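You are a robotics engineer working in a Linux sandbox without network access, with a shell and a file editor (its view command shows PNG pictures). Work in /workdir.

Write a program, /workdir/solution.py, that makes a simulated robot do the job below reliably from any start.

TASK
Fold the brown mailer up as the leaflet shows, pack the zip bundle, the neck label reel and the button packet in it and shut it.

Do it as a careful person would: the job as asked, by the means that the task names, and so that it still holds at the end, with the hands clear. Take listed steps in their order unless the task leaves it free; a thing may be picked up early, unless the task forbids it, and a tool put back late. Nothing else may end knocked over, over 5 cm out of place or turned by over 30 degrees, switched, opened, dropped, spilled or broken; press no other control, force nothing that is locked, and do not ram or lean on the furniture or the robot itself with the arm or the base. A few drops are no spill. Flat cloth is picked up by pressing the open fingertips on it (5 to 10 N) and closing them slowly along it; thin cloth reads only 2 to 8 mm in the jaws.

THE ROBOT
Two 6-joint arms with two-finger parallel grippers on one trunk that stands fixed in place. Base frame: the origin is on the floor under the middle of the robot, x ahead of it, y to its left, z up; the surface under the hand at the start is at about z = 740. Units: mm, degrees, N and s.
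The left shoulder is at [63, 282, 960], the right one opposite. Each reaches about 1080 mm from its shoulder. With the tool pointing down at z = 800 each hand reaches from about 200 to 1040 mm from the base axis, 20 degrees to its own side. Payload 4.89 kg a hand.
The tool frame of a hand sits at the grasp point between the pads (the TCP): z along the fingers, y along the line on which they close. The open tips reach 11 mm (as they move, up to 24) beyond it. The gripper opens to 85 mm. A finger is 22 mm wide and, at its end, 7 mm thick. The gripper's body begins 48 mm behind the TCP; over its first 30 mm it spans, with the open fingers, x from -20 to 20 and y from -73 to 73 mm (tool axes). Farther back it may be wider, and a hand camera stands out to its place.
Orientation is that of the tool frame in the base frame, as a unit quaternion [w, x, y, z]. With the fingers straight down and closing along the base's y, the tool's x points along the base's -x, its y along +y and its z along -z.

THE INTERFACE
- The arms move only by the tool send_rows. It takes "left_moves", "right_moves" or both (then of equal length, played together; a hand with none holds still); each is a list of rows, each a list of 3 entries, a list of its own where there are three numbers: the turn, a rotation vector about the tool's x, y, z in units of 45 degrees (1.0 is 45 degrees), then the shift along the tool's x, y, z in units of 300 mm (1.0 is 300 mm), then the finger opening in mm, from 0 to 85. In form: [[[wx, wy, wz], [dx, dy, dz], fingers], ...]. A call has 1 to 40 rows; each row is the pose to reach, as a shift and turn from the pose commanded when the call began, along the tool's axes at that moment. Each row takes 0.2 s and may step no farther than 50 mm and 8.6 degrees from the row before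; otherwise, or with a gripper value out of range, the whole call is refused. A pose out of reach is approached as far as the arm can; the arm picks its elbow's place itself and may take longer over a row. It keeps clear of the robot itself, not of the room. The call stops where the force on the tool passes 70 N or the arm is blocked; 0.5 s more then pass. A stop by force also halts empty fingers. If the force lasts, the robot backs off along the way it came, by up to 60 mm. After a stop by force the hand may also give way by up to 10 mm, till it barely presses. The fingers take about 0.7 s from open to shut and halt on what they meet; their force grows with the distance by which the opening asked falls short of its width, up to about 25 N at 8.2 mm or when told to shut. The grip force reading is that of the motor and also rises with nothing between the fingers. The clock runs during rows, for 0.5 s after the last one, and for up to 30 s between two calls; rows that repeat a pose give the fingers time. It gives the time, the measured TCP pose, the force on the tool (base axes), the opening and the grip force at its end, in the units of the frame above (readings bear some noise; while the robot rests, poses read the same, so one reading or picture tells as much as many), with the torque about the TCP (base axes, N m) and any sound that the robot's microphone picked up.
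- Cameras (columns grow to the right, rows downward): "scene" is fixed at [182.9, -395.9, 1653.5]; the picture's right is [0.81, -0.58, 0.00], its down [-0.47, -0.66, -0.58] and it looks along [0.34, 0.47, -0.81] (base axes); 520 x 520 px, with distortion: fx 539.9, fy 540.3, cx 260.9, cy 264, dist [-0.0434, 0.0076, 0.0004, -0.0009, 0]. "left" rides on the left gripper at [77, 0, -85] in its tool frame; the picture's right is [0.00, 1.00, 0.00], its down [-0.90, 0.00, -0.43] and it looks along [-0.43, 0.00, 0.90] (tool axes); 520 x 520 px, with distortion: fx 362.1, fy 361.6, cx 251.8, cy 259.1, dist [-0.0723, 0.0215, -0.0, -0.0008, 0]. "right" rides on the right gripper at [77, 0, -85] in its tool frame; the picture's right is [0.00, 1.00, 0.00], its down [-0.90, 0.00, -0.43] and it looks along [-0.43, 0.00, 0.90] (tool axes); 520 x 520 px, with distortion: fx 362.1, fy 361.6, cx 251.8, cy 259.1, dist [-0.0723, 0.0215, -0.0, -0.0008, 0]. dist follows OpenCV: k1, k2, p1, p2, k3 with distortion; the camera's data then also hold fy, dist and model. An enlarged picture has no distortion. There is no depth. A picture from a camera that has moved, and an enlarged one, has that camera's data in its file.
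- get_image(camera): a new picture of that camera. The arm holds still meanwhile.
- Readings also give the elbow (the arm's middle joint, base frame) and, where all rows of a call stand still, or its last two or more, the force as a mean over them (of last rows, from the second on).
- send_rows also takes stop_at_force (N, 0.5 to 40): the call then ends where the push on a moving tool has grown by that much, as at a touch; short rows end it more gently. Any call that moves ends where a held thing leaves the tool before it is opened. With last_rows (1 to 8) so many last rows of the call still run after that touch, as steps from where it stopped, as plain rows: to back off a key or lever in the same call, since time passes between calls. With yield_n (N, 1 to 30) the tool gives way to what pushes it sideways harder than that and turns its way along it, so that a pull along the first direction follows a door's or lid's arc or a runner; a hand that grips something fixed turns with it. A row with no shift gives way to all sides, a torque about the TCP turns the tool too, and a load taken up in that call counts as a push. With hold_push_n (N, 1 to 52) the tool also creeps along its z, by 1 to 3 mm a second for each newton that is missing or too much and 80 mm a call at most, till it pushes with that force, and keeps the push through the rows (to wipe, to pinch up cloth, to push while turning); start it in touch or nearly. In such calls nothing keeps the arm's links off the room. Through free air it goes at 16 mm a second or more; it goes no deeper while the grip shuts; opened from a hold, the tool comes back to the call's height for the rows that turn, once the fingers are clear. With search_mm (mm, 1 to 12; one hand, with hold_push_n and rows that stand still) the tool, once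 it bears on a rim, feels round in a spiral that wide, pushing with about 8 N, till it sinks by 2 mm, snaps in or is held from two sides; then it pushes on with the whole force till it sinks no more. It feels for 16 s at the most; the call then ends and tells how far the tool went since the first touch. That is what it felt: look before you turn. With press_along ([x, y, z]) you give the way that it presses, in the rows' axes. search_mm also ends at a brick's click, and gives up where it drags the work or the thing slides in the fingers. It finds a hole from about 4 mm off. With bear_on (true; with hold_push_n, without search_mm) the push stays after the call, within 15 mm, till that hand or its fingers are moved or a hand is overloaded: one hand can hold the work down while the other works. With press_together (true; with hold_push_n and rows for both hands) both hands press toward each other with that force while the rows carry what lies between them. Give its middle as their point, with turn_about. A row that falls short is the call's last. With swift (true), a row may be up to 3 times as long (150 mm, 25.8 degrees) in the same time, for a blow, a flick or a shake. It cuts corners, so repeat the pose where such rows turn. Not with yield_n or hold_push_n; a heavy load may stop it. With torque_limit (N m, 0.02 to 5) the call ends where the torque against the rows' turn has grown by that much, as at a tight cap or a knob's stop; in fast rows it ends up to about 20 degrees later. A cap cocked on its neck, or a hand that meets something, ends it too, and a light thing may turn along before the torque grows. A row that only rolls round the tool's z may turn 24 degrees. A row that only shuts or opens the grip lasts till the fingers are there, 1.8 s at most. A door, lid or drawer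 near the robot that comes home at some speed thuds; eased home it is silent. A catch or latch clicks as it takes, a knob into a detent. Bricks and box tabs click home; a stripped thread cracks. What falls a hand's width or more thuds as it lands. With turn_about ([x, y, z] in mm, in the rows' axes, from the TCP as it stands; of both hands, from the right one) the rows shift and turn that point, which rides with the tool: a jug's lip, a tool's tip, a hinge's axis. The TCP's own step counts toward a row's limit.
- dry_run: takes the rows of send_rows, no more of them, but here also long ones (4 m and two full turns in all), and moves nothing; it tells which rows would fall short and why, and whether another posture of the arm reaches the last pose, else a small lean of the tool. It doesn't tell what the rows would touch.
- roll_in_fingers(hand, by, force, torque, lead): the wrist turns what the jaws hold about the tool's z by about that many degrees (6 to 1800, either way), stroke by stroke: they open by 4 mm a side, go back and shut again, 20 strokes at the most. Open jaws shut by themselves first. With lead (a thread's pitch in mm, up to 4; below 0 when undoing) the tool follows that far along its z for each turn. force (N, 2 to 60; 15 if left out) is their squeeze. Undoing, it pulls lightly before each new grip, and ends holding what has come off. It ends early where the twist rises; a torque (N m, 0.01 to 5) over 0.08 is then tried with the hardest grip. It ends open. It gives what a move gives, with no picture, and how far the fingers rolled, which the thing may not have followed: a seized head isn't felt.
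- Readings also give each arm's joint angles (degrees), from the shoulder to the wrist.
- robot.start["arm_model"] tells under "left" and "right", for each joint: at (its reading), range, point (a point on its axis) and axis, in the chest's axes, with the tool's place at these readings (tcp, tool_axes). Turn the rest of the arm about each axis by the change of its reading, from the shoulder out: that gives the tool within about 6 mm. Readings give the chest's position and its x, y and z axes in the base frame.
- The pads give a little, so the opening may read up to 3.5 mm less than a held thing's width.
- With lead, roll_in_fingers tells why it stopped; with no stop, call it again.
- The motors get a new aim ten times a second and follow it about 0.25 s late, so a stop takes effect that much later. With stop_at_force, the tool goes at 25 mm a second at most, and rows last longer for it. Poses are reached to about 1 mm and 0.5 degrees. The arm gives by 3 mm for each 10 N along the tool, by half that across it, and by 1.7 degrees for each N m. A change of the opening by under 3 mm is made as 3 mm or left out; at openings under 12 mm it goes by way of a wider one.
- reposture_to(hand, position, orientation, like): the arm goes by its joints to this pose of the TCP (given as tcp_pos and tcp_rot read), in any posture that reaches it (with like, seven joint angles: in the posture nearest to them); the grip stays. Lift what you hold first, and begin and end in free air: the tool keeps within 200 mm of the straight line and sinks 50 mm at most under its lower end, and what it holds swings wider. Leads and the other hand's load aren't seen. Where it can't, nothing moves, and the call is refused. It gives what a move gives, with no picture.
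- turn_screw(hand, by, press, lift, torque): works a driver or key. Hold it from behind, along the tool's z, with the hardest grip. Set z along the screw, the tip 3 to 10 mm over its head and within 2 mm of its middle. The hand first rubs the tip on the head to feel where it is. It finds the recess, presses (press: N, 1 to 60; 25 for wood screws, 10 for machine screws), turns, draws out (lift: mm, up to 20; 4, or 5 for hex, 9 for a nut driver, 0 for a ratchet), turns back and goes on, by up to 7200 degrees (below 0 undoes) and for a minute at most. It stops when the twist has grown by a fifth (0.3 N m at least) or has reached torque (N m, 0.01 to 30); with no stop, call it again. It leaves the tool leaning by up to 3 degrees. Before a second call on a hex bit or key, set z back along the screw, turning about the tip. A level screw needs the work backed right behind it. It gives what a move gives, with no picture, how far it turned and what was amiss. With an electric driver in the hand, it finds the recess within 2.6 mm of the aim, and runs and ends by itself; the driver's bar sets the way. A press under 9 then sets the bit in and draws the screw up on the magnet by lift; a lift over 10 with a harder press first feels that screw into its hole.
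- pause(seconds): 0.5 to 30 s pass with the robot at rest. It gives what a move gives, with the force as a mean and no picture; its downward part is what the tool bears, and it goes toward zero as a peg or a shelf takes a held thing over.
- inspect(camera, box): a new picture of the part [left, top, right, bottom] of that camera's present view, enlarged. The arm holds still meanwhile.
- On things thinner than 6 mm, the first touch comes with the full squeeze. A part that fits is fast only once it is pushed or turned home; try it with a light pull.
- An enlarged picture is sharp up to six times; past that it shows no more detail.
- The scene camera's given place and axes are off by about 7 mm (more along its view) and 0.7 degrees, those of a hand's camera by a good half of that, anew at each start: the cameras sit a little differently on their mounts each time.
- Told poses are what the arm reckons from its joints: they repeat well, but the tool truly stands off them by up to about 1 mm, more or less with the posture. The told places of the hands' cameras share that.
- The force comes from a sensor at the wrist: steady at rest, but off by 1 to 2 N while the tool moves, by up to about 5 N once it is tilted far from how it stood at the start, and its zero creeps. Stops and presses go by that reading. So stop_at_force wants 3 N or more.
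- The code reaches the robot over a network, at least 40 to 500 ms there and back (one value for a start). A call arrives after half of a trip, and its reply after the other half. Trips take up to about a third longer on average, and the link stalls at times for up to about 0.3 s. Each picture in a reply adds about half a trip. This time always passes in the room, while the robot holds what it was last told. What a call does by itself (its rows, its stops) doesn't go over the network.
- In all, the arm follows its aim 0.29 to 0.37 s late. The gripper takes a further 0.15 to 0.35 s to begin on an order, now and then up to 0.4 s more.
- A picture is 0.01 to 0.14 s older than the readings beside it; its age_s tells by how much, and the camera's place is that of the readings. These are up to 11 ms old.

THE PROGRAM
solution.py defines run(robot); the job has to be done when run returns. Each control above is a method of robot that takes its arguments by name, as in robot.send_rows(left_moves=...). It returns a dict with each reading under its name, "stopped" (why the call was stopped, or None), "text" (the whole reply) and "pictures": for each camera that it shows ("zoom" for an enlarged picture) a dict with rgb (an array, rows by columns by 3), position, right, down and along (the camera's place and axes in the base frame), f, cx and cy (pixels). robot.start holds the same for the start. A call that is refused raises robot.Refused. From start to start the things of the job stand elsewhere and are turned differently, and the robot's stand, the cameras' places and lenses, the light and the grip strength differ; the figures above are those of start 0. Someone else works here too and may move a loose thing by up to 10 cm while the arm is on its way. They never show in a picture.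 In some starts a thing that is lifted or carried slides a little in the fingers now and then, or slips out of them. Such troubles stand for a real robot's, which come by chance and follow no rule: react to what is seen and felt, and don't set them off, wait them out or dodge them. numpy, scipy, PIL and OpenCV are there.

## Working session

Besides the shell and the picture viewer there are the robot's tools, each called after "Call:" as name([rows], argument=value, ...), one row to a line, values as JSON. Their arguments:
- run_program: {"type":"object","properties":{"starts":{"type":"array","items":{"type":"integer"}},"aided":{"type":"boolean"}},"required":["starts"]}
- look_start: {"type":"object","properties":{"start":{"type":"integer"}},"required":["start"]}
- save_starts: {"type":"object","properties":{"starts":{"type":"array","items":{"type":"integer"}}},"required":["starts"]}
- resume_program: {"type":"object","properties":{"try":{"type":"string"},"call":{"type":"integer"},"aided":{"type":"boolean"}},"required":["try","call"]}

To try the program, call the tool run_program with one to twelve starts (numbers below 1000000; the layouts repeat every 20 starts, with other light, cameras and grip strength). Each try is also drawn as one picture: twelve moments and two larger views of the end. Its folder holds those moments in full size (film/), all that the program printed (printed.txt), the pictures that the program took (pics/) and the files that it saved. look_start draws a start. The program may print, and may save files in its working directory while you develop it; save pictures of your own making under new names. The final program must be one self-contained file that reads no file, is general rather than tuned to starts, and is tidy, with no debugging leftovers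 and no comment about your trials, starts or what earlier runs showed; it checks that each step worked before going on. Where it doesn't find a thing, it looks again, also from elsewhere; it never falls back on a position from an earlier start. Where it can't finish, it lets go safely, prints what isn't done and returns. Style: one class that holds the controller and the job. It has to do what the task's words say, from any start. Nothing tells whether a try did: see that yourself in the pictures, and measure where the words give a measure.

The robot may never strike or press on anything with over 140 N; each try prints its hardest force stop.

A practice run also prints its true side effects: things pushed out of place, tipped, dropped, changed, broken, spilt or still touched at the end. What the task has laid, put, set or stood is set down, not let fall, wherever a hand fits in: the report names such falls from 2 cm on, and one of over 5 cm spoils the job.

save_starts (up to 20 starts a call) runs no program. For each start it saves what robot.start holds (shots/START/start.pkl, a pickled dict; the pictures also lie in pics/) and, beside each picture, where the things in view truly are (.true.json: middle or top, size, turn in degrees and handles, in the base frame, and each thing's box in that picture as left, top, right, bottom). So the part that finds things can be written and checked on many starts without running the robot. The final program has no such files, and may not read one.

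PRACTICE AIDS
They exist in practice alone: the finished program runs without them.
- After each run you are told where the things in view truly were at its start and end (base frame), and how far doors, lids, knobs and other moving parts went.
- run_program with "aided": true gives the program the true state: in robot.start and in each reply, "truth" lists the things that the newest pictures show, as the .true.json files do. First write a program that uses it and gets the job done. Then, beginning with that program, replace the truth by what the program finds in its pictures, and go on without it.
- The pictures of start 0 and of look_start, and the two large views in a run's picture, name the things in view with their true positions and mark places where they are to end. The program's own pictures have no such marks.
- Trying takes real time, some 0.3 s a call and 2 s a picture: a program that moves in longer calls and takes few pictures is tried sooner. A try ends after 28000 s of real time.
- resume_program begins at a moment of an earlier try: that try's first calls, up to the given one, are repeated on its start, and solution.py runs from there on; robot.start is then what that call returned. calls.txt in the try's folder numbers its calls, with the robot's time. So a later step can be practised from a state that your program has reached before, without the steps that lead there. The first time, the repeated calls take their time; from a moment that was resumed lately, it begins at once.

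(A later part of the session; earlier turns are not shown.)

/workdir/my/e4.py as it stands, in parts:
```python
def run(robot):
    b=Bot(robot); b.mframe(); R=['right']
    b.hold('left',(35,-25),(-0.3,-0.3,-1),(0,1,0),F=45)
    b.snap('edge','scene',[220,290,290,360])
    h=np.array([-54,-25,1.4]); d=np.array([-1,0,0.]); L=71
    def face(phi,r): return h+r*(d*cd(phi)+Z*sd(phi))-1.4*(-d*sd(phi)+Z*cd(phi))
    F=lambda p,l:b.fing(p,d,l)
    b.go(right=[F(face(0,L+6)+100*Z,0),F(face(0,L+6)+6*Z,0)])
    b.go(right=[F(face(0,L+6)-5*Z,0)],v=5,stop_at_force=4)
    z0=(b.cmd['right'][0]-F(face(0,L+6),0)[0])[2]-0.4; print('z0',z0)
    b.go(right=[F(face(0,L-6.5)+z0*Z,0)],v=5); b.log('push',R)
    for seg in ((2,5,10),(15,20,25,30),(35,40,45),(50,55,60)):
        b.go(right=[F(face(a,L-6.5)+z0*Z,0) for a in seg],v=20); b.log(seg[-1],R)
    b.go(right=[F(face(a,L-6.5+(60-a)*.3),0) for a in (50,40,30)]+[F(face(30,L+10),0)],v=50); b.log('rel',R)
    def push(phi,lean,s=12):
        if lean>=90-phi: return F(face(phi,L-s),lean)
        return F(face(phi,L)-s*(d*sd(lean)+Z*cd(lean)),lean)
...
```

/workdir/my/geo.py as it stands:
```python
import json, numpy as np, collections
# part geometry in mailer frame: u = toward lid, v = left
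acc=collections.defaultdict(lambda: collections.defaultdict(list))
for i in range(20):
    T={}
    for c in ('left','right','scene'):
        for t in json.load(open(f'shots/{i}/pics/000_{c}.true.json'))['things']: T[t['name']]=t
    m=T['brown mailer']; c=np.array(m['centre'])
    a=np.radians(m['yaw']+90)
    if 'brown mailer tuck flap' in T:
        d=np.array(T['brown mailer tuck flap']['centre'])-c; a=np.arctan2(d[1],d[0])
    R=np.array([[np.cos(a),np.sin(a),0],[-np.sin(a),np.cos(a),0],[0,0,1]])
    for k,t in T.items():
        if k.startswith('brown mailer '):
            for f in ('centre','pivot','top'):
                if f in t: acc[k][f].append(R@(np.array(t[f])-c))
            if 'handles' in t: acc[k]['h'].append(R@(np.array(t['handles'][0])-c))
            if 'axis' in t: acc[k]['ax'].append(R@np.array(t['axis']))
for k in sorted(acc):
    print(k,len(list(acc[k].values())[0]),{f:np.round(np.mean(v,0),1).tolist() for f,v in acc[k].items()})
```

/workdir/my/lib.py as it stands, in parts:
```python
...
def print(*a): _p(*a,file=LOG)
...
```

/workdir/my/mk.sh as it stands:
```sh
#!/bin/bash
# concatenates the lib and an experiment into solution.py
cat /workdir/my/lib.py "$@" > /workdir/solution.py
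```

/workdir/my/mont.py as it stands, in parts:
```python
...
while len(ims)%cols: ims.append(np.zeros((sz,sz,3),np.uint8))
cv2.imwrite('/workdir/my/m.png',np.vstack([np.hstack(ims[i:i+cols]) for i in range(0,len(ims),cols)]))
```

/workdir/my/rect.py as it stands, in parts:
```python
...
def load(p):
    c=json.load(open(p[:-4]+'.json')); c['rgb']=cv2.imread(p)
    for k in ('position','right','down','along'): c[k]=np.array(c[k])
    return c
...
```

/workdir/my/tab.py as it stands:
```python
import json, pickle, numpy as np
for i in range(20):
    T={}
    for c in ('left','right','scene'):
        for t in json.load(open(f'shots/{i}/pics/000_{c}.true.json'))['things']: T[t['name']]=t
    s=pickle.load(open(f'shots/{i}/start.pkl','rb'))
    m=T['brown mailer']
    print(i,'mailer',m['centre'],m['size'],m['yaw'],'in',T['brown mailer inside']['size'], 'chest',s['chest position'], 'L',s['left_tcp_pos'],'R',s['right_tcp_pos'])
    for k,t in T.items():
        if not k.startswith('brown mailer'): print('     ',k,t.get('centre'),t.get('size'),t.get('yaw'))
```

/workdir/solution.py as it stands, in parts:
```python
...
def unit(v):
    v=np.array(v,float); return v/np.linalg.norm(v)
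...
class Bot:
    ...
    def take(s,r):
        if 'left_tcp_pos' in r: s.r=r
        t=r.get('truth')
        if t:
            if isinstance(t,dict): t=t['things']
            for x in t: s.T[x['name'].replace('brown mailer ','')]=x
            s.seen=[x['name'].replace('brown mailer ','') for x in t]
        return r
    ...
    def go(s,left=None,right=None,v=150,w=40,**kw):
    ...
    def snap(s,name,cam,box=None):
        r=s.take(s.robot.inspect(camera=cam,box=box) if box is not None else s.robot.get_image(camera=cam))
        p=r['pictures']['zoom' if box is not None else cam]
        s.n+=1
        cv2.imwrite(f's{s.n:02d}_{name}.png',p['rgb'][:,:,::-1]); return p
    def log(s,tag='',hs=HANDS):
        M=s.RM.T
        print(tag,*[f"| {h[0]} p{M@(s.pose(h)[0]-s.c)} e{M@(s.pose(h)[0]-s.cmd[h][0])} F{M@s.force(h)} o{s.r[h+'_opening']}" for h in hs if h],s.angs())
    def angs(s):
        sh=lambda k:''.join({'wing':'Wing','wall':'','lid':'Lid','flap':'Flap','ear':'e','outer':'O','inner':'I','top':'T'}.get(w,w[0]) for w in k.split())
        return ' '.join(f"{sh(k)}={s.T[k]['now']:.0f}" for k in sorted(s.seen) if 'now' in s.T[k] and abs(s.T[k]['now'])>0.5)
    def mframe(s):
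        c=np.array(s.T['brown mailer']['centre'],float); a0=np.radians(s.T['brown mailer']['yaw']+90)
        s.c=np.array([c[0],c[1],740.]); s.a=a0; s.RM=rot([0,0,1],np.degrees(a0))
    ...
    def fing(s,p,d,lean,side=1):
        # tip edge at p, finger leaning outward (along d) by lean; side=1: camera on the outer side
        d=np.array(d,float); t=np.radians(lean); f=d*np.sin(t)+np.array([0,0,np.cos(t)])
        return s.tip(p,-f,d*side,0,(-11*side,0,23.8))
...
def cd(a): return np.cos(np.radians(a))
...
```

```bash
cd /workdir; python3 -c "
import pickle,json
s=pickle.load(open('shots/1/start.pkl','rb'))
print(json.dumps(s['arm_model'])[:2500]); print({k:v for k,v in s.items() if k not in('arm_model','pictures','text','truth')})
"; python3 my/geo.py >/dev/null; python3 my/tab.py | cut -c1-150 | awk '{ if ($2=="mailer") printf "\n%s %s %s %s yaw %s |", $1,$3,$4,$5,$9; else printf " %s", $0 }' | sed 's/  */ /g; s/\[[0-9.]*, [0-9.]*, 1[56].0\]//g; s/, 748.0//g; s/\.0//g' | cut -c1-330
```

```text
{"left": {"at": [-6.32, 19.17, 0.0, 83.19, 102.46, 90.0, -6.31], "range": [[-170.0, 170.0], [-95.0, 112.0], [0.0, 0.0], [2.0, 164.0], [-66.0, 273.0], [-170.0, 170.0], [-175.0, 175.0]], "point": [[60.0, 420.0, 0.0], [75.2, 282.8, 0.0], [75.2, 282.8, 0.0], [199.5, 428.4, 401.4], [580.1, 470.5, 317.5], [594.0, 344.3, 317.5], [693.6, 355.3, 217.7]], "axis": [[0.0, 0.0, -1.0], [-0.11, 0.9939, 0.0], [0.0, 0.0, 0.0], [-0.11, 0.9939, 0.0], [0.11, -0.9939, 0.0], [0.9939, 0.11, 0.0018], [-0.0018, -0.0001, 1.0]], "slides": [false, false, false, false, false, false, false], "tcp": [693.9, 355.3, 75.7], "tool_axes": [[-1.0, -0.0002, -0.0018], [-0.0002, 1.0, 0.0001], [0.0018, 0.0001, -1.0]]}, "right": {"at": [6.32, 21.05, 0.0, 88.77, 109.83, 90.01, 6.39], "range": [[-170.0, 170.0], [-95.0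, 112.0], [0.0, 0.0], [2.0, 164.0], [-66.0, 273.0], [-170.0, 170.0], [-175.0, 175.0]], "point": [[60.0, -420.0, 0.0], [44.8, -282.8, 0.0], [44.8, -282.8, 0.0], [211.0, -396.2, 396.6], [577.5, -355.7, 263.7], [563.5, -229.4, 263.7], [662.9, -218.5, 163.7]], "axis": [[0.0, 0.0, 1.0], [-0.11, 0.9939, 0.0], [0.0, 0.0, 0.0], [-0.11, 0.9939, 0.0], [0.11, -0.9939, 0.0], [-0.9939, -0.11, -0.0001], [0.0001, -0.0002, -1.0]], "slides": [false, false, false, false, false, false, false], "tcp": [663.0, -218.5, 21.6], "tool_axes": [[-1.0, 0.0012, -0.0001], [0.0012, 1.0, -0.0002], [0.0001, -0.0002, -1.0]]}}
{'stopped': None, 'time': 0.0, 'left_tcp_pos': [693.7, 355.3, 1035.7], 'left_tcp_rot': [0.001, 0.0, 1.0, 0.0], 'left_force': [0.0, 0.0, 0.0], 'left_moment': [0.0, 0.0, 0.0], 'left_opening': 85.1, 'left_grip_force': 0.1, 'left_joint angles': [-6.3, 19.2, 0.0, 83.2, 102.5, 90.0, -6.3], 'left_elbow': [198.8, 428.0, 1360.9], 'right_tcp_pos': [663.0, -218.4, 981.6], 'right_tcp_rot': [0.0, 0.001, 1.0, 0.0], 'right_force': [0.0, 0.0, 0.0], 'right_moment': [0.0, 0.0, 0.0], 'right_opening': 85.1, 'right_grip_force': 0.1, 'right_joint angles': [6.3, 21.1, 0.0, 88.8, 109.8, 90.0, 6.4], 'right_elbow': [210.8, -395.7, 1357.1], 'chest position': [-0.1, 0.0, 960.1], 'chest axes': [[1.0, 0.0, 0.0], [0.0, 1.0, 0.0], [0.0, 0.0, 1.0]]}

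0 [533, 40, 741] yaw -79 | zip bundle [602, 371]  -114 neck label reel [576, -383]  61 button packet [453, -226]  0
1 [522, 34, 741] yaw -99 | zip bundle [428, 399]  126 neck label reel [400, -248]  -98 button packet [542, -274]  82
2 [615, 96, 741] yaw -94 | zip bundle [563, 473]  -61 neck label reel [551, -208]  -70 button packet [657, -311]  -179
3 [581, 27, 741] yaw -97 | zip bundle [717, 322]  -153 neck label reel [536, -264]  -2 button packet [698, -345]  25
4 [472, 31, 741] yaw -112 | zip bundle [428, 469]  140 neck label reel [634, -311]  -9 button packet [392, -299]  -48 mailer leaflet [879, 131, 873] [420, 193, 265] -85
5 [506, -3, 741] yaw -79 | zip bundle [540, 438]  164 neck label reel [591, -331]  176 button packet [637, -247]  100
6 [457, 30, 741] yaw -71 | zip bundle [480, 335]  -152 neck label reel [658, -230]  -2 button packet [653, -349]  -161
7 [523, -46, 741] yaw -71 | zip bundle [545, 291]  82 neck label reel [494, -296]  -2 button packet [773, -183]  158
8 [579, 92, 741] yaw -127 | zip bundle [529, 411]  -176 button packet [694, -198]  103
9 [511, 72, 741] yaw -111 | zip bundle [644, 397]  139 neck label reel [669, -229]  96 button packet [698, -305]  173
10 [663, 159, 741] yaw -157 | zip bundle [620, 359]  -164 neck label reel [513, -110]  9 button packet [673, -204]  68
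11 [526, 107, 741] yaw -89 | zip bundle [701, 404]  -130 neck label reel [500, -201]  53 button packet [667, -169]  -62
12 [590, 130, 741] yaw -104 | zip bundle [762, 503]  -101 neck label reel [680, -332]  172 button packet [582, -301]  5
13 [663, 74, 741] yaw -58 | zip bundle [778, 429]  173 neck label reel [860, -168]  -48 button packet [653, -291]  -141
14 [489, 168, 741] yaw -80 | zip bundle [585, 490]  -133 neck label reel [462, -208]  50 button packet [675, -11]  -162
15 [480, 21, 741] yaw -132 | zip bundle [566, 340]  125 neck label reel [599, -314]  -107 button packet [458, -221]  102 mailer leaflet [882, 26, 873] [420, 193, 265] -93
16 [426, 113, 741] yaw -96 | zip bundle [618, 430]  -19 neck label reel [422, -244]  61 button packet [508, -197]  -57
17 [585, 66, 741] yaw -79 | zip bundle [661, 381]  -2 neck label reel [567, -352]  167 button packet [585, -277]  -10
18 [600, 38, 741] yaw -95 | zip bundle [565, 458]  71 neck label reel [811, -285]  8 button packet [483, -156]  -80
19 [452, 6, 741] yaw -104 | zip bundle [456, 462]  104 neck label reel [556, -275]  -155 button packet [674, -262]  -112
```

```bash
cd /workdir; cat runs/010_start1/printed.txt | tail -20; cat runs/010_start1/log.txt | head -20; cat runs/010_start1/calls.txt | head -20; cat shots/1/pics/000_scene.true.json | head -c 1800
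```

```text
STOP stopped in row 8 (left hand): the force on the tool changed by as much
STOP stopped in row 9 (right hand): the force on the tool changed by as muc
z0 -0.09999999999993181
push | r p[-135.2  -25.6   23.9] e[-5.7 -0.6  0.2] F[-12.8  -2.    4.8] o0.0 
10 | r p[-134.3  -25.4   33.1] e[-5.5 -0.4 -1.8] F[-13.3   1.3  -1.6] o0.0 f=7
30 | r p[-127.5  -25.7   55.9] e[-5.9 -0.7 -0.2] F[-15.5  -2.6   2.2] o0.0 f=27
45 | r p[-117.2  -25.7   71.6] e[-5.6 -0.7  1.9] F[-15.2  -1.4   7.3] o0.0 f=42
60 | r p[-103.   -25.6   84.1] e[-4.5 -0.6  3.8] F[-12.8  -3.2  12.7] o0.0 f=57
rel | r p[-136.6  -25.2   63.8] e[-0.8 -0.2 -0.7] F[0.5 0.1 0.2] o0.0 f=26
top 70 | r p[-97.1 -25.6  73. ] e[-1.6 -0.6 -0.3] F[-3.7 -1.4  0.9] o0.0 f=68
rel | r p[-134.4  -25.4   36. ] e[-0.5 -0.4 -0.2] F[ 0.1 -0.2  2.5] o0.0 f=32
later | r p[-134.3  -25.4   36. ] e[-0.4 -0.4 -0.2] F[ 0.1 -0.3  2.3] o0.0 f=32
top 90 | r p[-76.8 -25.2  77.7] e[-1.4 -0.2  0.4] F[-3.4 -1.   2.7] o0.0 f=88
held | r p[-76.5 -25.4  77.7] e[-1.  -0.4  0.4] F[-3.3 -1.7  2.8] o0.0 f=88
rel | r p[-121.   -25.7   56.7] e[-0.8 -0.7  0. ] F[ 0.5 -0.6  1.7] o0.0 f=51
later | r p[-121.1  -25.8   56.6] e[-0.9 -0.8 -0.1] F[ 1.1 -0.3  2.1] o0.0 f=51
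top 105 | r p[-61.1 -25.1  76. ] e[-1.  -0.1  0.3] F[-2.7 -1.7  2.2] o0.0 f=103
rel | r p[-106.   -25.3   67.6] e[-0.4 -0.3 -0.6] F[ 0.2 -1.2  1.6] o0.0 f=59
later | r p[-106.   -25.3   67.6] e[-0.4 -0.3 -0.6] F[ 0.2 -1.3  1.6] o0.0 f=59
top 115 | r p[-51.5 -25.1  72.6] e[-1.2 -0.1  0.2] F[-2.5 -1.7  3.9] o0.0 f=113
1 4.5 s send_rows
2 6.9 s send_rows
3 9.0 s send_rows
4 9.3 s inspect
5 14.3 s send_rows
6 16.9 s send_rows
7 20.5 s send_rows
8 22.5 s send_rows
9 25.2 s send_rows
10 27.4 s send_rows
11 29.8 s send_rows
12 32.3 s send_rows
13 34.5 s send_rows
14 38.0 s send_rows
15 40.2 s send_rows
16 46.2 s pause
17 49.6 s send_rows
18 60.5 s pause
19 62.7 s send_rows
20 68.7 s pause
{"time_s": 0.0, "things": [{"name": "brown mailer", "centre": [522.0, 34.0, 741.0], "size": [186.0, 108.0, 3.0], "yaw": -99.0, "tilt": 0, "foot_top_z": [740.0, 743.0], "box": [223, 256, 309, 312]}, {"name": "zip bundle", "centre": [428.0, 399.0, 748.0], "size": [127.0, 27.0, 16.0], "yaw": 126.0, "tilt": 0, "foot_top_z": [740.0, 756.0], "box": [80, 308, 133, 352]}, {"name": "brown mailer inside", "top": [526.0, 34.0, 743.0], "size": [142.0, 81.0], "yaw": -99.0}, {"name": "neck label reel", "centre": [400.0, -248.0, 748.0], "size": [50.0, 50.0, 16.0], "yaw": -98.0, "tilt": 0, "foot_top_z": [740.0, 756.0], "box": [380, 321, 404, 342]}, {"name": "button packet", "centre": [542.0, -274.0, 748.0], "size": [58.0, 40.0, 16.0], "yaw": 82.0, "tilt": 0, "foot_top_z": [740.0, 756.0], "box": [384, 260, 411, 280]}, {"name": "brown mailer right lid wing", "centre": [681.0, -99.0, 741.0], "handles": [[686.0, -128.0, 741.0]], "moves": "turns", "axis": [-0.99, 0.15, 0.0], "pivot": [684.0, -73.0, 741.0], "now": 0.0, "shut_open": [90.0, 0.0], "box": [307, 196, 335, 235]}, {"name": "brown mailer right back ear", "centre":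 [592.0, -91.0, 741.0], "handles": [[586.0, -109.0, 741.0]], "moves": "turns", "axis": [-0.99, 0.15, 0.0], "pivot": [598.0, -68.0, 741.0], "now": 0.0, "shut_open": [90.0, 0.0], "box": [307, 236, 330, 266]}, {"name": "brown mailer right inner wall", "centre": [491.0, -169.0, 741.0], "handles": [[487.0, -196.0, 741.0]], "moves": "turns", "axis": [-0.99, 0.15, 0.0], "pivot": [497.0, -135.0, 741.0], "now": 0.0, "shut_open": [90.0, 0.0], "box": [338, 270, 371, 316]}, {"name": "brown mailer right wall top", "centre": [497.0, -132.0, 741.0], "moves": "turns", "axis": [-0.99, 0.15, 0.0], "pivot": [498.0, -128.0, 741.0], "now": 0.0, "shut_open": [90.0, 0.0], "box": [335, 270, 341, 3
```

```bash
cd /workdir/my; cat > model.py <<'EOF'
# offline geometry: arms, gripper, box panels, mock robot
import numpy as np, pickle, cv2
from scipy.spatial.transform import Rotation as Rot
def rot(axis,deg):
    a=np.array(axis,float); return Rot.from_rotvec(a/np.linalg.norm(a)*np.radians(deg)).as_matrix()
START=pickle.load(open('/workdir/shots/1/start.pkl','rb'))
AM=START['arm_model']; CH=np.array([0,0,960.]); J=[0,1,3,4,5,6]
def fk(h,q):
    m=AM[h]; R=np.eye(3); t=np.zeros(3); pts=[]; ax=[]
    for k,j in enumerate(J):
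        p=R@np.array(m['point'][j])+t; a=R@np.array(m['axis'][j]); pts.append(p+CH); ax.append(a)
        Rj=rot(a,q[k]-m['at'][j]); R=Rj@R; t=Rj@(t-p)+p
    return R@np.array(m['tcp'])+t+CH, R@np.array(m['tool_axes']).T, np.array(pts), np.array(ax)
def ik(h,p,R,q):
    q=np.array(q,float)
    for it in range(60):
        p0,R0,pts,ax=fk(h,q); e=np.r_[p-p0,200*Rot.from_matrix(R@R0.T).as_rotvec()]
        if np.linalg.norm(e)<0.05: break
        Jm=np.r_[np.cross(ax,p0-pts).T,200*ax.T]
        d=np.degrees(np.linalg.solve(Jm.T@Jm+4*np.eye(6),Jm.T@e)); q+=d*min(1,15/np.abs(d).max())
    return q,np.linalg.norm(e)
def limits(h,q):
    r=np.array([AM[h]['range'][j] for j in J]); return np.minimum(q-r[:,0],r[:,1]-q)
def tipz(g): return 23.8-(56.75-np.sqrt(57**2-(g/2-5.3)**2))
def gboxes(g):
    t=tipz(g); B={}
    for s,n in ((1,'+'),(-1,'-')):
        y=lambda a,b:tuple(sorted((s*a,s*b)))
        B['pad'+n]=((-11,11),y(g/2,g/2+4.8),(t-37,t))
        B['fin'+n]=((-11,11),y(g/2+4.8,g/2+13),(t-40,t-6.5))
        B['fin2'+n]=((-14,14),y(g/2+4,g/2+24),(t-52,t-43))
        w=np.interp(g,[0,40,85],[46,59,75])
        B['link'+n]=((-14,14),y(g/2+8,(g/2+24+w)/2),(t-62,t-52))
        B['knu'+n]=((-17.5,17.5),y(g/4,w),(23.8-78,min(t-62,23.8-62)))
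        B['knu2'+n]=((-17.5,17.5),y(0,np.interp(g,[0,40,85],[62,68,75])),(23.8-100,23.8-78))
    B['body']=((-20,20),(-45,45),(23.8-120,23.8-95))
    B['cyl']=((-35,35),(-35,35),(23.8-175,23.8-120))
    B['plug']=((-55,-30),(-15,15),(23.8-145,23.8-108))
    B['cam']=((20,98),(-15,15),(23.8-140,23.8-108))
    return B
def boxpts(b,step=5):
    ax=[np.linspace(lo,hi,max(2,int((hi-lo)/step)+1)) for lo,hi in b]
    G=np.stack(np.meshgrid(*ax,indexing='ij'),-1); m=np.zeros(G.shape[:3],bool)
    m[[0,-1]]=m[:,[0,-1]]=m[:,:,[0,-1]]=True
    return G[m]
_c={}
def gpts(g,step=5):
    k=(round(g),step)
    if k not in _c: _c[k]={n:boxpts(b,step) for n,b in gboxes(k[0]).items()}
    return _c[k]
def capsules(h,q):
    p,R,pts,ax=fk(h,q); z=R[:,2]; a=ax[1]*(1 if h=='left' else -1)
    wc=pts[5]
    w2=pts[4]; w1=pts[3]
    return [(pts[1],pts[2]+a*0-a*131,60),(pts[2],pts[3],45),(w1+a*45,w2-a*50,42),(w2-(wc-w2)*0.5,wc+(wc-w2)*0.5,42),(wc-z*50,p-z*130,42)]
def segdist(P,a,b):
    d=b-a; f=np.clip((P-a)@d/(d@d),0,1); return np.linalg.norm(P-a-f[:,None]*d,axis=1)
def armgap(S):
    # S: {h:(q,g)}
    out=(1e9,'')
    G={};C={};F={}
    for h,(q,g) in S.items():
        p,R,_,_=fk(h,q); F[h]=(p,R,g); G[h]=np.vstack(list(gpts(g,12).values()))@R.T+p; C[h]=capsules(h,q)
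    for h,o in (('left','right'),('right','left')):
        for i,(a,b,r) in enumerate(C[h]):
            d=segdist(G[o],a,b).min()-r
            if d<out[0]: out=(d,f'{h[0]}cap{i}-grip')
            for j,(a2,b2,r2) in enumerate(C[o]):
                d=segdist(np.linspace(a2,b2,12),a,b).min()-r-r2
                if d<out[0]: out=(d,f'{h[0]}cap{i}-cap{j}')
    p,R,g=F['left']; L=(G['right']-p)@R
    for n,b in gboxes(g).items():
        b=np.array(b); d=np.linalg.norm(np.maximum(0,np.maximum(b[:,0]-L,L-b[:,1])),axis=1).min()
        if d<out[0]: out=(d,'l'+n+'-grip')
    return out
# ---- box: polygons in flat (u,v) coordinates, hinge (point, outward direction), parent
def mir(P): return P+[(u,-v) for u,v in P[::-1]]
PAN={'floor':(None,None,None,mir([(-54,93),(54,93)])),
 'front':('floor',(-54,0),(-1,0),mir([(-54,90),(-125,90)])),
 'back':('floor',(54,0),(1,0),mir([(54,90),(125,90)])),
 'lid':('back',(125,0),(1,0),mir([(125,82),(229.6,82)])),
 'tuck':('lid',(229.6,0),(1,0),mir([(229.6,78),(276,78),(290,72),(296,58)]))}
for s,n in ((1,'l'),(-1,'r')):
    f=lambda P:[(u,s*v) for u,v in P]
    ear=[(57,90),(123,90),(121.5,115),(107,140),(57,140)]
    PAN[n+'fe']=('front',(0,90*s),(0,s),f([(-u,v) for u,v in ear]))
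    PAN[n+'be']=('back',(0,90*s),(0,s),f(ear))
    PAN[n+'wing']=('lid',(0,82*s),(0,s),f([(127,82),(223,82),(202,145),(172,145),(150,125),(135,102)]))
    PAN[n+'o']=('floor',(0,93.3*s),(0,s),f([(-56,93.3),(56,93.3),(56,164.2),(-56,164.2)]))
    PAN[n+'t']=(n+'o',(0,164.2*s),(0,s),f([(-54,164.2),(54,164.2),(54,171.2),(-54,171.2)]))
    PAN[n+'i']=(n+'t',(0,171.2*s),(0,s),f([(-52,171.2),(52,171.2),(49,240),(-49,240)]))
def frames(A):
    F={'floor':(np.eye(3),np.array([0,0,1.4]))}
    for n,(par,hp,d,P) in PAN.items():
        if par is None: continue
        R0,t0=F[par]; a=A.get(n,A.get(n[0]+'t',0) if n[1:]=='i' else 0)
        Rj=rot(np.cross([*d,0],[0,0,1]),a); hp=np.array([*hp,0.])
        F[n]=(R0@Rj,R0@(hp-Rj@hp)+t0)
    return F
def polydist(Q,P):
    P=np.array(P,float); E=np.roll(P,-1,0)-P; d=np.full(len(Q),1e9); sg=[]
    for a,e in zip(P,E):
        f=np.clip((Q-a)@e/(e@e),0,1); d=np.minimum(d,np.linalg.norm(Q-a-f[:,None]*e,axis=1)); sg.append(e[0]*(Q-a)[:,1]-e[1]*(Q-a)[:,0])
    sg=np.array(sg); d[(sg>=0).all(0)|(sg<=0).all(0)]=0
    return d
def clear(p,R,g,A,lim=12,step=3):
    # pose in the mailer frame (z from the table); returns {panel:(gap,part)}
    out={}; F=frames(A); G=gpts(g,step); names=[n for n,x in G.items() for _ in x]; W=np.vstack(list(G.values()))@R.T+p
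    i=W[:,2].argmin()
    if W[i,2]<lim: out['table']=(round(W[i,2],1),names[i])
    for n,(Rn,t) in F.items():
        L=(W-t)@Rn; m=np.nonzero(np.abs(L[:,2])<lim+2)[0]
        if not len(m): continue
        d=np.hypot(polydist(L[m,:2],PAN[n][3]),L[m,2])-1.4; i=d.argmin()
        if d[i]<lim: out[n]=(round(d[i],1),names[m[i]])
    return out
def fmt(c): return ' '.join(f'{k}:{v[0]:.0f}{v[1]}' for k,v in c.items())
def draw(items,fn='/workdir/my/m.png',sz=330,views=((0,0),(90,0),(0,90)),scale=0.85,centre=(0,0,90)):
    # items: list of (A,[(p,R,g)..],label); views: azimuth, elevation
    rows=[]
    for az,el in views:
        row=[]
        V=np.array([[0,-1,0],[0,0,-1],[1,0,0.]])@rot([0,1,0],-el)@rot([0,0,1],-az)
        for A,H,lab in items:
            im=np.full((sz,sz,3),255,np.uint8); pr=lambda X:np.int32(((X-np.array(centre))@V.T)[:,:2]*scale+sz/2)
            for n,(Rn,t) in frames(A).items():
                cv2.polylines(im,[pr(np.c_[np.array(PAN[n][3]),np.zeros(len(PAN[n][3]))]@Rn.T+t)],True,(30,90,160),1,cv2.LINE_AA)
            for k,(p,R,g) in enumerate(H):
                for b in gboxes(g).values():
                    C=np.array([[x,y,z] for x in b[0] for y in b[1] for z in b[2]])@R.T+p
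                    cv2.polylines(im,[cv2.convexHull(pr(C))],True,((200,0,0),(0,140,0))[k%2],1,cv2.LINE_AA)
            cv2.putText(im,lab,(3,12),0,0.42,(0,0,0),1); row.append(im)
        rows.append(np.hstack(row))
    cv2.imwrite(fn,np.vstack(rows))
class Mock:
    class Refused(Exception): pass
    def __init__(s,start=1,verbose=True):
        import json,copy
        st=pickle.load(open(f'/workdir/shots/{start}/start.pkl','rb')); s.st=st
        s.truth=[t for c in ('left','right','scene') for t in json.load(open(f'/workdir/shots/{start}/pics/000_{c}.true.json'))['things']]
        s.q={h:np.array(st[h+'_joint angles'])[J] for h in ('left','right')}; s.g={h:85. for h in s.q}; s.t=0; s.n=0
        s.P={h:fk(h,s.q[h])[:2] for h in s.q}
        s.start={**st,**s.reply()}; s.tag=''; s.worst={}
    def reply(s,stopped=None):
        r={'time':s.t,'stopped':stopped,'text':'','truth':s.truth,'pictures':{}}
        for h in s.q:
            p,R=s.P[h]; q=Rot.from_matrix(R).as_quat()
            r.update({h+'_tcp_pos':list(p),h+'_tcp_rot':[q[3],*q[:3]],h+'_force':[0,0,0],h+'_moment':[0,0,0],h+'_opening':s.g[h],h+'_grip_force':0,h+'_joint angles':list(np.insert(s.q[h],2,0))})
        return r
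    def note(s,kind,val,txt):
        k=(s.tag,kind)
        if k not in s.worst or val<s.worst[k][0]: s.worst[k]=(val,f'call {s.n} {txt}')
    def send_rows(s,left_moves=None,right_moves=None,**kw):
        s.n+=1; M={h:m for h,m in (('left',left_moves),('right',right_moves)) if m is not None}; P0=dict(s.P)
        n=len(next(iter(M.values()))); assert 1<=n<=40 and all(len(m)==n for m in M.values())
        for i in range(n):
            dt=0.2
            for h,m in M.items():
                w,d,g=m[i]; p=P0[h][0]+P0[h][1]@np.array(d)*300; R=P0[h][1]@Rot.from_rotvec(np.array(w)*np.pi/4).as_matrix()
                step=np.linalg.norm(p-s.P[h][0]); assert step<=50.01 and 0<=g<=85
                rv=np.degrees(Rot.from_matrix(s.P[h][1].T@R).as_rotvec()); assert np.linalg.norm(rv)<=8.61 or (np.linalg.norm(rv[:2])<0.01 and abs(rv[2])<=24),rv
                if 'stop_at_force' in kw: dt=max(dt,step/25)
                q,e=ik(h,p,R,s.q[h]); l=limits(h,q)
                s.note('jstep',-np.abs(q-s.q[h]).max(),h); s.note('ik',-e,h); s.note('lim',l.min(),f'{h} j{l.argmin()}')
                s.note('sing',abs(np.sin(np.radians(q[4]))),h)
                s.note('low',min(min(a[2],b[2])-r for a,b,r in capsules(h,q)[2:])-740,h)
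                s.note('chest',min(min(a[0],b[0])-r for a,b,r in capsules(h,q)[2:])-150,h)
                s.q[h]=q; s.P[h]=(p,R); s.g[h]=g
            s.t+=dt
            d,w=armgap({h:(s.q[h],s.g[h]) for h in s.q}); s.note('gap',d,w)
        s.t+=0.9
        return s.reply('stopped: the force changed' if 'stop_at_force' in kw else None)
    def pause(s,seconds): s.n+=1; s.t+=seconds+0.3; return s.reply()
    def get_image(s,camera): s.n+=1; s.t+=0.4; return {'pictures':{camera:s.st['pictures'][camera]},'truth':s.truth}
    def inspect(s,camera,box): s.n+=1; s.t+=0.4; return {'pictures':{'zoom':s.st['pictures'][camera]},'truth':s.truth}
    def report(s):
        th={'jstep':-20,'ik':-0.5,'lim':10,'sing':0.3,'low':30,'chest':40,'gap':40}
        for (tag,k),(v,t) in s.worst.items():
            if v<th[k]: print(f'{tag:14s}{k:6s}{v:7.1f} {t}')
        print('time',round(s.t),'calls',s.n)
EOF
python3 -c "
from model import *
for h in ('left','right'):
    q=np.array(START[h+'_joint angles'])[J]; p,R,pts,ax=fk(h,q); print(p,START[h+'_tcp_pos']); print(np.round(pts)); print([ (np.round(a),np.round(b)) for a,b,r in capsules(h,q)])
"
```

```text
[ 694.02795261  355.09535037 1035.35956134] [693.7, 355.3, 1035.7]
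[[  60.  420.  960.]
 [  75.  283.  960.]
 [ 200.  428. 1361.]
 [ 580.  470. 1277.]
 [ 594.  344. 1277.]
 [ 694.  355. 1177.]]
[(array([ 75., 283., 960.]), array([ 214.,  298., 1361.])), (array([ 200.,  428., 1361.]), array([ 580.,  470., 1277.])), (array([ 575.,  515., 1277.]), array([ 600.,  294., 1277.])), (array([ 544.,  339., 1327.]), array([ 744.,  361., 1127.])), (array([ 694.,  355., 1227.]), array([ 694.,  355., 1165.]))]
[ 662.76264481 -218.70194304  980.76016553] [663.0, -218.4, 981.6]
[[  60. -420.  960.]
 [  45. -283.  960.]
 [ 211. -396. 1356.]
 [ 578. -356. 1223.]
 [ 564. -230. 1223.]
 [ 663. -219. 1123.]]
[(array([  45., -283.,  960.]), array([ 197., -266., 1356.])), (array([ 211., -396., 1356.]), array([ 578., -356., 1223.])), (array([ 583., -401., 1223.]), array([ 558., -180., 1223.])), (array([ 514., -235., 1273.]), array([ 713., -213., 1073.])), (array([ 663., -219., 1173.]), array([ 663., -219., 1111.]))]
```

```bash
cd /workdir/my; sed -i 's/    wc=pts\[5\]/    wc=p-z*242/; s/(w1+a\*45,w2-a\*50,42),(w2-(wc-w2)\*0.5,wc+(wc-w2)\*0.5,42)/(w1+a*25,w2-a*0,42),(w2-(wc-w2)*0.25,wc,42)/; s/(wc-z\*50,p-z\*130,42)/(wc-z*25,p-z*130,42)/' model.py
cat > g1.py <<'EOF'
from model import *
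sd=lambda a:np.sin(np.radians(a)); cd=lambda a:np.cos(np.radians(a))
def frame(z,x):
    z=np.array(z,float); z/=np.linalg.norm(z); x=np.array(x,float); x=x-z*(x@z); x/=np.linalg.norm(x); return np.stack([x,np.cross(z,x),z],1)
def tip(p,z,x,g=0,off=None):
    R=frame(z,x); return np.array(p,float)-R@np.array(off or (0,0,tipz(g))),R,g
if __name__=='__main__':
  A=dict(front=80,back=78)
  # back ear sweep, right side. ear angle a; finger tip at radius r, height z in the wall frame
  for lean_v,lean_u in ((0,0),(30,0),(30,15),(45,0),(20,20),(0,20)):
    print('lean',lean_v,lean_u)
    for a in (0,20,40,60,90,120,150):
        A['rbe']=a; Rn,t=frames(A)['rbe']
        c=Rn@np.array([54+35,-90-36,-7.])+t
        z=np.array([np.tan(np.radians(lean_u)),np.tan(np.radians(lean_v)),-1])
        for x in ((0,-1,0),):
            H=tip(c,z,x); print('  ',a,np.round(c),fmt(clear(*H,A)))
EOF
python3 g1.py
```

```text
lean 0 0
   0 [  68. -126.   34.] lid:-1plug tuck:6plug rbe:-1pad+ rwing:-1body
   20 [  56. -126.   37.] lid:8cyl tuck:12cyl rbe:-1pad+ rwing:-1body
   40 [  44. -122.   39.] lid:8cyl rbe:-1pad+ rwing:-1body
   60 [  34. -114.   41.] lid:11body rbe:-1pad- rwing:-1knu2-
   90 [ 26. -97.  43.] lid:-1knu2- rbe:-0fin- rwing:-1knu2-
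   120 [ 27. -78.  43.] lid:-1knu2- rbe:-1fin- rwing:-1knu2-
   150 [ 38. -62.  41.] back:11fin- lid:-1knu- rbe:-1fin- rwing:-1body
lean 30 0
   0 [  68. -126.   34.] rbe:-1fin+ rwing:1plug
   20 [  56. -126.   37.] rbe:-1fin+ rwing:5knu2-
   40 [  44. -122.   39.] rbe:-1pad+ rwing:0knu2-
   60 [  34. -114.   41.] rbe:-1pad+ rwing:-1knu-
   90 [ 26. -97.  43.] rbe:-1pad+ rwing:-1knu2-
   120 [ 27. -78.  43.] lid:11knu- rbe:-1fin- rwing:-1knu-
   150 [ 38. -62.  41.] back:6fin2- lid:-1link- rbe:-1fin- rwing:-1body
lean 30 15
   0 [  68. -126.   34.] rbe:-1pad+ rwing:2knu2-
   20 [  56. -126.   37.] rbe:-1pad+ rwing:-0knu-
   40 [  44. -122.   39.] rbe:-1fin+ rwing:-1knu2-
   60 [  34. -114.   41.] rbe:-1pad+ rwing:4knu2-
   90 [ 26. -97.  43.] rbe:-1pad+ rwing:8knu2-
   120 [ 27. -78.  43.] rbe:-1fin- rwing:5knu2-
   150 [ 38. -62.  41.] back:11fin- lid:3knu2- rbe:-1fin- rwing:-1knu2-
lean 45 0
   0 [  68. -126.   34.] rbe:-1pad+
   20 [  56. -126.   37.] rbe:-1pad+
   40 [  44. -122.   39.] rbe:-1pad+
   60 [  34. -114.   41.] rbe:-1fin+
   90 [ 26. -97.  43.] rbe:-1pad- rwing:-1knu2-
   120 [ 27. -78.  43.] rbe:-1pad- rwing:-1knu-
   150 [ 38. -62.  41.] back:6fin2- lid:6link- rbe:-1fin- rwing:-1link-
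lean 20 20
   0 [  68. -126.   34.] rbe:-1pad+ rwing:-1knu-
   20 [  56. -126.   37.] rbe:-1pad+ rwing:-1knu2-
   40 [  44. -122.   39.] rbe:-1pad+ rwing:3knu2-
   60 [  34. -114.   41.] rbe:-1pad+ rwing:12knu2-
   90 [ 26. -97.  43.] rbe:-1fin-
   120 [ 27. -78.  43.] rbe:-1fin-
   150 [ 38. -62.  41.] lid:10knu2- rbe:-1pad- rwing:6knu2-
lean 0 20
   0 [  68. -126.   34.] rbe:-1fin- rwing:-1knu2-
   20 [  56. -126.   37.] rbe:-1pad- rwing:-1knu2-
   40 [  44. -122.   39.] rbe:-1fin- rwing:5knu2-
   60 [  34. -114.   41.] rbe:-1fin-
   90 [ 26. -97.  43.] rbe:-0fin-
   120 [ 27. -78.  43.] rbe:-1fin-
   150 [ 38. -62.  41.] lid:11knu2- rbe:-1fin- rwing:12knu2-
```

```bash
cd /workdir; cat runs/011_start1/log.txt | cut -c1-150; python3 - <<'EOF'
import json
for i in (0,1,4,15):
  for c in ('left','right','scene'):
    T=json.load(open(f'shots/{i}/pics/000_{c}.true.json'))
    print(i,c,[t['name'].replace('brown mailer ','') for t in T['things']], [k for k in T if k!='things'])
EOF
```

```text
rel | r p[-120.5  -24.1   56.7] e[-0.4  0.9  0. ] F[ 0.4 -1.1  2.2] o0.0 f=66
later | r p[-120.2  -24.1   56.8] e[-0.1  0.9  0.1] F[ 0.3 -1.1  2.1] o0.0 f=66
top 125 0 | r p[-42.  -24.5  67.8] e[-0.7  0.5  0.3] F[-3.3 -0.5  1.7] o0.0 f=124
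  -25 | r p[-65.4 -24.6  76.5] e[-0.2  0.4 -0.2] F[-0.9 -1.2  1.7] o0.0 f=100
rel | r p[-110.8  -24.5   64.6] e[ 0.   0.5 -0.2] F[ 0.7 -0.2  1.8] o0.0 f=69
later | r p[-110.6  -24.4   64.7] e[ 0.2  0.6 -0.1] F[1.  0.2 2. ] o0.0 f=69
top 125 20 | r p[-41.5 -24.6  67.5] e[-0.1  0.4  0. ] F[-2.9 -1.7  3.7] o0.0 f=125
held | r p[-41.6 -24.5  67.4] e[-0.2  0.5 -0.1] F[-1.9 -1.8  3.3] o0.0 f=125
  -25 | r p[-65.2 -24.7  76.1] e[-0.1  0.3 -0.6] F[ 0.3 -1.   1.9] o0.0 f=100
rel | r p[-111.1  -24.3   64.5] e[-0.2  0.7 -0.3] F[ 1.  -0.5  2. ] o0.0 f=74
later | r p[-110.9  -24.2   64.7] e[-0.   0.8 -0.1] F[ 0.9 -0.8  2. ] o0.0 f=74
top 140 0 | r p[-31.4 -24.3  58.8] e[-1.7  0.7  1.5] F[-4.4 -1.4  6.5] o0.0 f=138 lfe=-5 rfe=-5
  -25 | r p[-50.9 -24.6  72.1] e[-0.5  0.4 -0.3] F[-0.7 -0.8  2.4] o0.0 f=115 lfe=-1 rfe=-1
rel | r p[-111.3  -24.2   64.3] e[-0.5  0.8 -0.5] F[ 0.4 -1.2  2.3] o0.0 f=78 lfe=-1 rfe=-1
later | r p[-111.1  -24.1   64.4] e[-0.3  0.9 -0.4] F[ 0.5 -1.4  2.5] o0.0 f=78 lfe=-1 rfe=-1
top 155 0 | r p[-25.  -24.6  50.4] e[-3.8  0.4  5.9] F[-12.9  -4.6  17.3] o0.0 f=148 lfe=-28 rfe=-28
  -25 | r p[-37.6 -24.5  64.4] e[-0.5  0.5 -0. ] F[-0.5 -1.4  2. ] o0.0 f=130 lfe=-18 rfe=-18
rel | r p[-110.5  -24.3   64.9] e[0.4 0.7 0.1] F[ 0.3 -1.   2. ] o0.0 f=83 lfe=-18 rfe=-18
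later | r p[-110.8  -24.3   64.4] e[ 0.1  0.7 -0.4] F[-0.1 -1.1  2.6] o0.0 f=83 lfe=-18 rfe=-18
top 165 0 | r p[-20.5 -24.1  42.8] e[-3.1  0.9  7.9] F[-10.3  -5.4  19.9] o0.0 f=157 lfe=-62 rfe=-62
  -25 | r p[-30.2 -24.8  57.4] e[-0.5  0.2  0.1] F[-0.1 -0.6  3. ] o0.0 f=140 lfe=-34 rfe=-34
rel | r p[-110.8  -24.2   64.6] e[ 0.1  0.8 -0.2] F[ 0.6 -0.9  2.4] o0.0 f=88 lfe=-34 rfe=-34
later | r p[-110.6  -24.2   64.6] e[ 0.3  0.8 -0.2] F[ 0.8 -1.4  1.9] o0.0 f=88 lfe=-34 rfe=-34
top 165 20 | r p[-19.7 -24.3  41.5] e[-2.3  0.7  6.6] F[-9.6 -3.8 17.6] o0.0 f=160 lfe=-72 rfe=-72
held | r p[-19.4 -24.3  41.2] e[-2.   0.7  6.3] F[-8.7 -3.8 17.4] o0.0 f=160 lfe=-74 rfe=-74
  -25 | r p[-30.1 -24.5  57.1] e[-0.4  0.5 -0.2] F[ 0.1 -0.2  1.9] o0.0 f=140 lfe=-43 rfe=-43
rel | r p[-110.5  -24.4   65.2] e[0.3 0.6 0.4] F[ 0.3 -1.   1.7] o0.0 f=96 lfe=-43 rfe=-43
later | r p[-110.9  -24.5   64.7] e[-0.1  0.5 -0.1] F[ 0.4 -1.   2.2] o0.0 f=96 lfe=-43 rfe=-43
0 left ['brown mailer', 'zip bundle', 'inside', 'neck label reel', 'button packet', 'left lid wing', 'right inner wall', 'left back ear', 'right wall top', 'left inner wall', 'left wall top', 'left outer wall', 'right outer wall', 'lid', 'tuck flap', 'back wall'] ['time_s']
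0 right ['brown mailer', 'zip bundle', 'inside', 'neck label reel', 'button packet', 'left lid wing', 'right inner wall', 'left back ear', 'right wall top', 'left inner wall', 'left wall top', 'left outer wall', 'right outer wall', 'lid', 'tuck flap', 'back wall'] ['time_s']
0 scene ['brown mailer', 'zip bundle', 'inside', 'neck label reel', 'button packet', 'left lid wing', 'right inner wall', 'left back ear', 'right wall top', 'left inner wall', 'left wall top', 'left outer wall', 'right outer wall', 'lid', 'tuck flap', 'back wall'] ['time_s']
1 left ['brown mailer', 'zip bundle', 'inside', 'neck label reel', 'button packet', 'right lid wing', 'right back ear', 'right inner wall', 'right wall top', 'right outer wall', 'lid', 'tuck flap', 'back wall', 'left inner wall', 'left wall top', 'left back ear'] ['time_s']
1 right ['brown mailer', 'zip bundle', 'inside', 'neck label reel', 'button packet', 'right lid wing', 'right back ear', 'right inner wall', 'right wall top', 'right outer wall', 'lid', 'tuck flap', 'back wall', 'left inner wall', 'left wall top', 'left back ear'] ['time_s']
1 scene ['brown mailer', 'zip bundle', 'inside', 'neck label reel', 'button packet', 'right lid wing', 'right back ear', 'right inner wall', 'right wall top', 'right outer wall', 'lid', 'tuck flap', 'back wall', 'left inner wall', 'left wall top', 'left back ear'] ['time_s']
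4 left ['brown mailer', 'zip bundle', 'inside', 'neck label reel', 'button packet', 'left inner wall', 'left wall top', 'right lid wing', 'left outer wall', 'left back ear', 'right back ear', 'left front ear', 'left lid wing', 'right inner wall', 'right wall top', 'mailer leaflet'] ['time_s']
4 right ['brown mailer', 'zip bundle', 'inside', 'neck label reel', 'button packet', 'left inner wall', 'left wall top', 'right lid wing', 'left outer wall', 'left back ear', 'right back ear', 'left front ear', 'left lid wing', 'right inner wall', 'right wall top', 'mailer leaflet'] ['time_s']
4 scene ['brown mailer', 'zip bundle', 'inside', 'neck label reel', 'button packet', 'left inner wall', 'left wall top', 'right lid wing', 'left outer wall', 'left back ear', 'right back ear', 'left front ear', 'left lid wing', 'right inner wall', 'right wall top', 'mailer leaflet'] ['time_s']
15 left ['brown mailer', 'zip bundle', 'inside', 'neck label reel', 'button packet', 'tuck flap', 'left inner wall', 'left wall top', 'right lid wing', 'left outer wall', 'lid', 'mailer leaflet', 'left back ear', 'left front ear', 'left lid wing', 'right back ear'] ['time_s']
15 right ['brown mailer', 'zip bundle', 'inside', 'neck label reel', 'button packet', 'tuck flap', 'left inner wall', 'left wall top', 'right lid wing', 'left outer wall', 'lid', 'mailer leaflet', 'left back ear', 'left front ear', 'left lid wing', 'right back ear'] ['time_s']
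15 scene ['brown mailer', 'zip bundle', 'inside', 'neck label reel', 'button packet', 'tuck flap', 'left inner wall', 'left wall top', 'right lid wing', 'left outer wall', 'lid', 'mailer leaflet', 'left back ear', 'left front ear', 'left lid wing', 'right back ear'] ['time_s']
```

```bash
cd /workdir/my; cat > st.py <<'EOF'
def tipz(g): return 23.8-(56.75-np.sqrt(57**2-(g/2-5.3)**2))
U=np.array([1.,0,0]); V=np.array([0,1.,0])
def lean(u=0,v=0): return -unit([np.tan(np.radians(u)),np.tan(np.radians(v)),1])
def tag(b,t):
    b.robot.tag=t if hasattr(b.robot,'worst') else None
def tag(b,t):
    if hasattr(b.robot,'worst'): b.robot.tag=t
    print('==',t,'t=%.0f'%b.r['time'])
def look(b,name,cam='scene',half=150,c=(0,0,60)):
    P=b.robot.start['pictures'].get('scene') or b.cam
    d=b.P(*c)-np.array(P['position']); z=d@P['along']; x=P['cx']+P['f']*(d@P['right'])/z; y=P['cy']+P['f']*(d@P['down'])/z; k=P['f']*half/z
    b.snap(name,'scene',[int(x-k),int(y-k),int(x+k),int(y+k)]); m=b.T['brown mailer']
    print('  look',name,b.RM.T@(np.array(m['centre'])-b.c),m['yaw'],m['tilt'],b.angs())
def press(b,h,p,z,x,g=0,F=45,high=110):
    off=(0,0,tipz(g))
    b.go(**{h:[b.tip((*p,high),z,x,g,off),b.tip((*p,14),z,x,g,off)]},v=200)
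    b.go(**{h:[b.tip((*p,-5),z,x,g,off)]},v=12,stop_at_force=8)
    b.go(**{h:[(None,)]*5},hold_push_n=F,bear_on=True)
def up(b,h,d=100,g=None,v=200):
    p,R=b.cmd[h]; b.go(**{h:[(p+Z*d,R,g)]},v=v)
def front_wall(b):
    tag(b,'front'); R=['right']
    h=np.array([-54,-25,1.4]); d=-U; L=71
    def face(phi,r): return h+r*(d*cd(phi)+Z*sd(phi))-1.4*(-d*sd(phi)+Z*cd(phi))
    F=lambda p,l:b.fing(p,d,l)
    press(b,'left',(32,-25),lean(17,17),V)
    b.go(right=[F(face(0,L+6)+100*Z,0),F(face(0,L+6)+6*Z,0)],v=200)
    b.go(right=[F(face(0,L+6)-5*Z,0)],v=5,stop_at_force=4)
    z0=(b.cmd['right'][0]-F(face(0,L+6),0)[0])[2]-0.4; print('z0',z0)
    b.go(right=[F(face(0,L-6.5)+z0*Z,0)],v=6); b.log('push',R)
    b.go(right=[F(face(a,L-6.5)+z0*Z,0) for a in (2,5,10,15,20,25,30,35,40,45,50,55,60)],v=20); b.log('60',R)
    def push(phi,l=25,s=12):
        if l>=90-phi: return F(face(phi,L-s),l)
        return F(face(phi,L)-s*(d*sd(l)+Z*cd(l)),l)
    b.go(right=[F(face(a,L-6.5+(60-a)*.3),0) for a in (50,40,30)]+[F(face(30,L+10),0),F(face(30,L+10)-12*Z,25)]+[push(a) for a in np.linspace(20,142,12)],v=80); b.log('top',R)
    b.take(b.robot.pause(seconds=12)); b.log('held',R)
    b.go(right=[push(a) for a in np.linspace(130,66,6)],v=100); b.log('rel',R)
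    up(b,'right',120)
def back_wall(b):
    tag(b,'back'); R=['right']
    up(b,'left',20); press(b,'left',(-5,-25),lean(-8,25),-U,high=25)
    def wing(phi,out,l,down=0,bend=0):
        # point on the wing's front edge, pushed in along the edge normal by -out
        n=np.array([.949,-.316]); e=np.array([218,-97.])+out*n; r=e[0]-125
        p=np.array([54+71*cd(phi)+r*cd(phi+bend)+1.4*sd(phi),e[1],1.4+71*sd(phi)+r*sd(phi+bend)-1.4*cd(phi)])-down*Z
        k=np.interp(phi,[30,70],[1,0]); x=-np.array([cd(18.4*k),-sd(18.4*k),0])
        return b.tip(p,lean(0,-l),x,0,(11,0,23.8))
    hi=lambda t,dz:(t[0]+dz*Z,*t[1:])
    b.go(right=[hi(wing(0,7,0),160),hi(wing(0,7,0),6)],v=250)
    b.go(right=[hi(wing(0,7,0),-5)],v=5,stop_at_force=4)
    z0=(b.cmd['right'][0]-wing(0,7,0)[0])[2]-0.4; print('z0',z0)
    b.go(right=[hi(wing(0,-6,0),z0)],v=6); b.log('push',R)
    for seg in ((1,2,4,7,10),(15,20,25),(30,35,40,45)):
        b.go(right=[hi(wing(a,-6,0),z0) for a in seg],v=30); b.log(seg[-1],R)
    look(b,'b45',half=220,c=(60,0,60))
    b.go(right=[wing(50,-3,10,4,3),wing(55,0,20,10,6),wing(60,0,30,14,8),wing(70,0,35,14,8),wing(80,0,35,14,8)],v=80); b.log('80',R)
    look(b,'b80',half=220,c=(60,0,60))
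    b.go(right=[wing(a,0,35,14,0) for a in (65,50,35)],v=150); b.log('rel',R)
    up(b,'left',100); press(b,'left',(0,158),lean(0,20),V,g=85,high=110)
    def lidp(phi,bend):
        return b.tip((54+71*cd(phi)+76*cd(phi+bend)+1.4*sd(phi),-97,1.4+71*sd(phi)+76*sd(phi+bend)-1.4*cd(phi)),lean(0,-35),-U,0,(11,0,23.8))
    b.go(right=[wing(a,0,35,14,6) for a in (50,65,80)]+[lidp(a,8) for a in (95,110,125,139)],v=120); b.log('top',R)
    look(b,'b140',half=220,c=(0,0,60))
    b.take(b.robot.pause(seconds=12)); b.log('held',R)
    b.go(right=[lidp(a,0) for a in (125,110,95,80,66)],v=150); b.log('rel',R)
    p,Rr=b.cmd['right']; b.go(right=[(p+b.RM@np.array([0,-120,30.]),Rr)],v=200)
    up(b,'left',150)
    look(b,'bdone',half=220,c=(0,0,60))
EOF
cat > x1.py <<'EOF'
def run(robot):
    b=Bot(robot); b.mframe()
    front_wall(b); back_wall(b)
EOF
cat > mock.py <<'EOF'
import sys,os; sys.path.insert(0,'/workdir/my'); os.makedirs('/tmp/mk',exist_ok=True); os.chdir('/tmp/mk')
import model
m=model.Mock(int(sys.argv[1]) if len(sys.argv)>1 else 1); g={}
exec(open('/workdir/solution.py').read(),g); g['run'](m); m.report()
EOF
./mk.sh st.py x1.py; python3 mock.py
```

```text
Traceback (most recent call last):
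  File "/workdir/my/mock.py", line 4, in <module>
    exec(open('/workdir/solution.py').read(),g); g['run'](m); m.report()
                                                 ~~~~~~~~^^^
  File "<string>", line 174, in run
  File "<string>", line 158, in back_wall
  File "<string>", line 113, in look
AttributeError: 'Bot' object has no attribute 'cam'
```

```bash
cd /workdir/my; python3 - <<'EOF'
s=open('st.py').read()
s=s.replace("    P=b.robot.start['pictures'].get('scene') or b.cam\n","    if not hasattr(b,'cam'): b.cam=(b.robot.start.get('pictures') or {}).get('scene') or b.take(b.robot.get_image(camera='scene'))['pictures']['scene']\n    P=b.cam\n")
s=s.replace("def tag(b,t):\n    b.robot.tag=t if hasattr(b.robot,'worst') else None\n","")
s=s.replace("    if hasattr(b.robot,'worst'): b.robot.tag=t\n","    if type(b.robot).__name__=='Mock': b.robot.tag=t\n")
open('st.py','w').write(s)
EOF
./mk.sh st.py x1.py; python3 mock.py
```

```text
front         chest     4.2 call 8 right
front         gap      18.7 call 8 lknu2--grip
back          gap      18.8 call 13 lcap3-grip
time 111 calls 37
```

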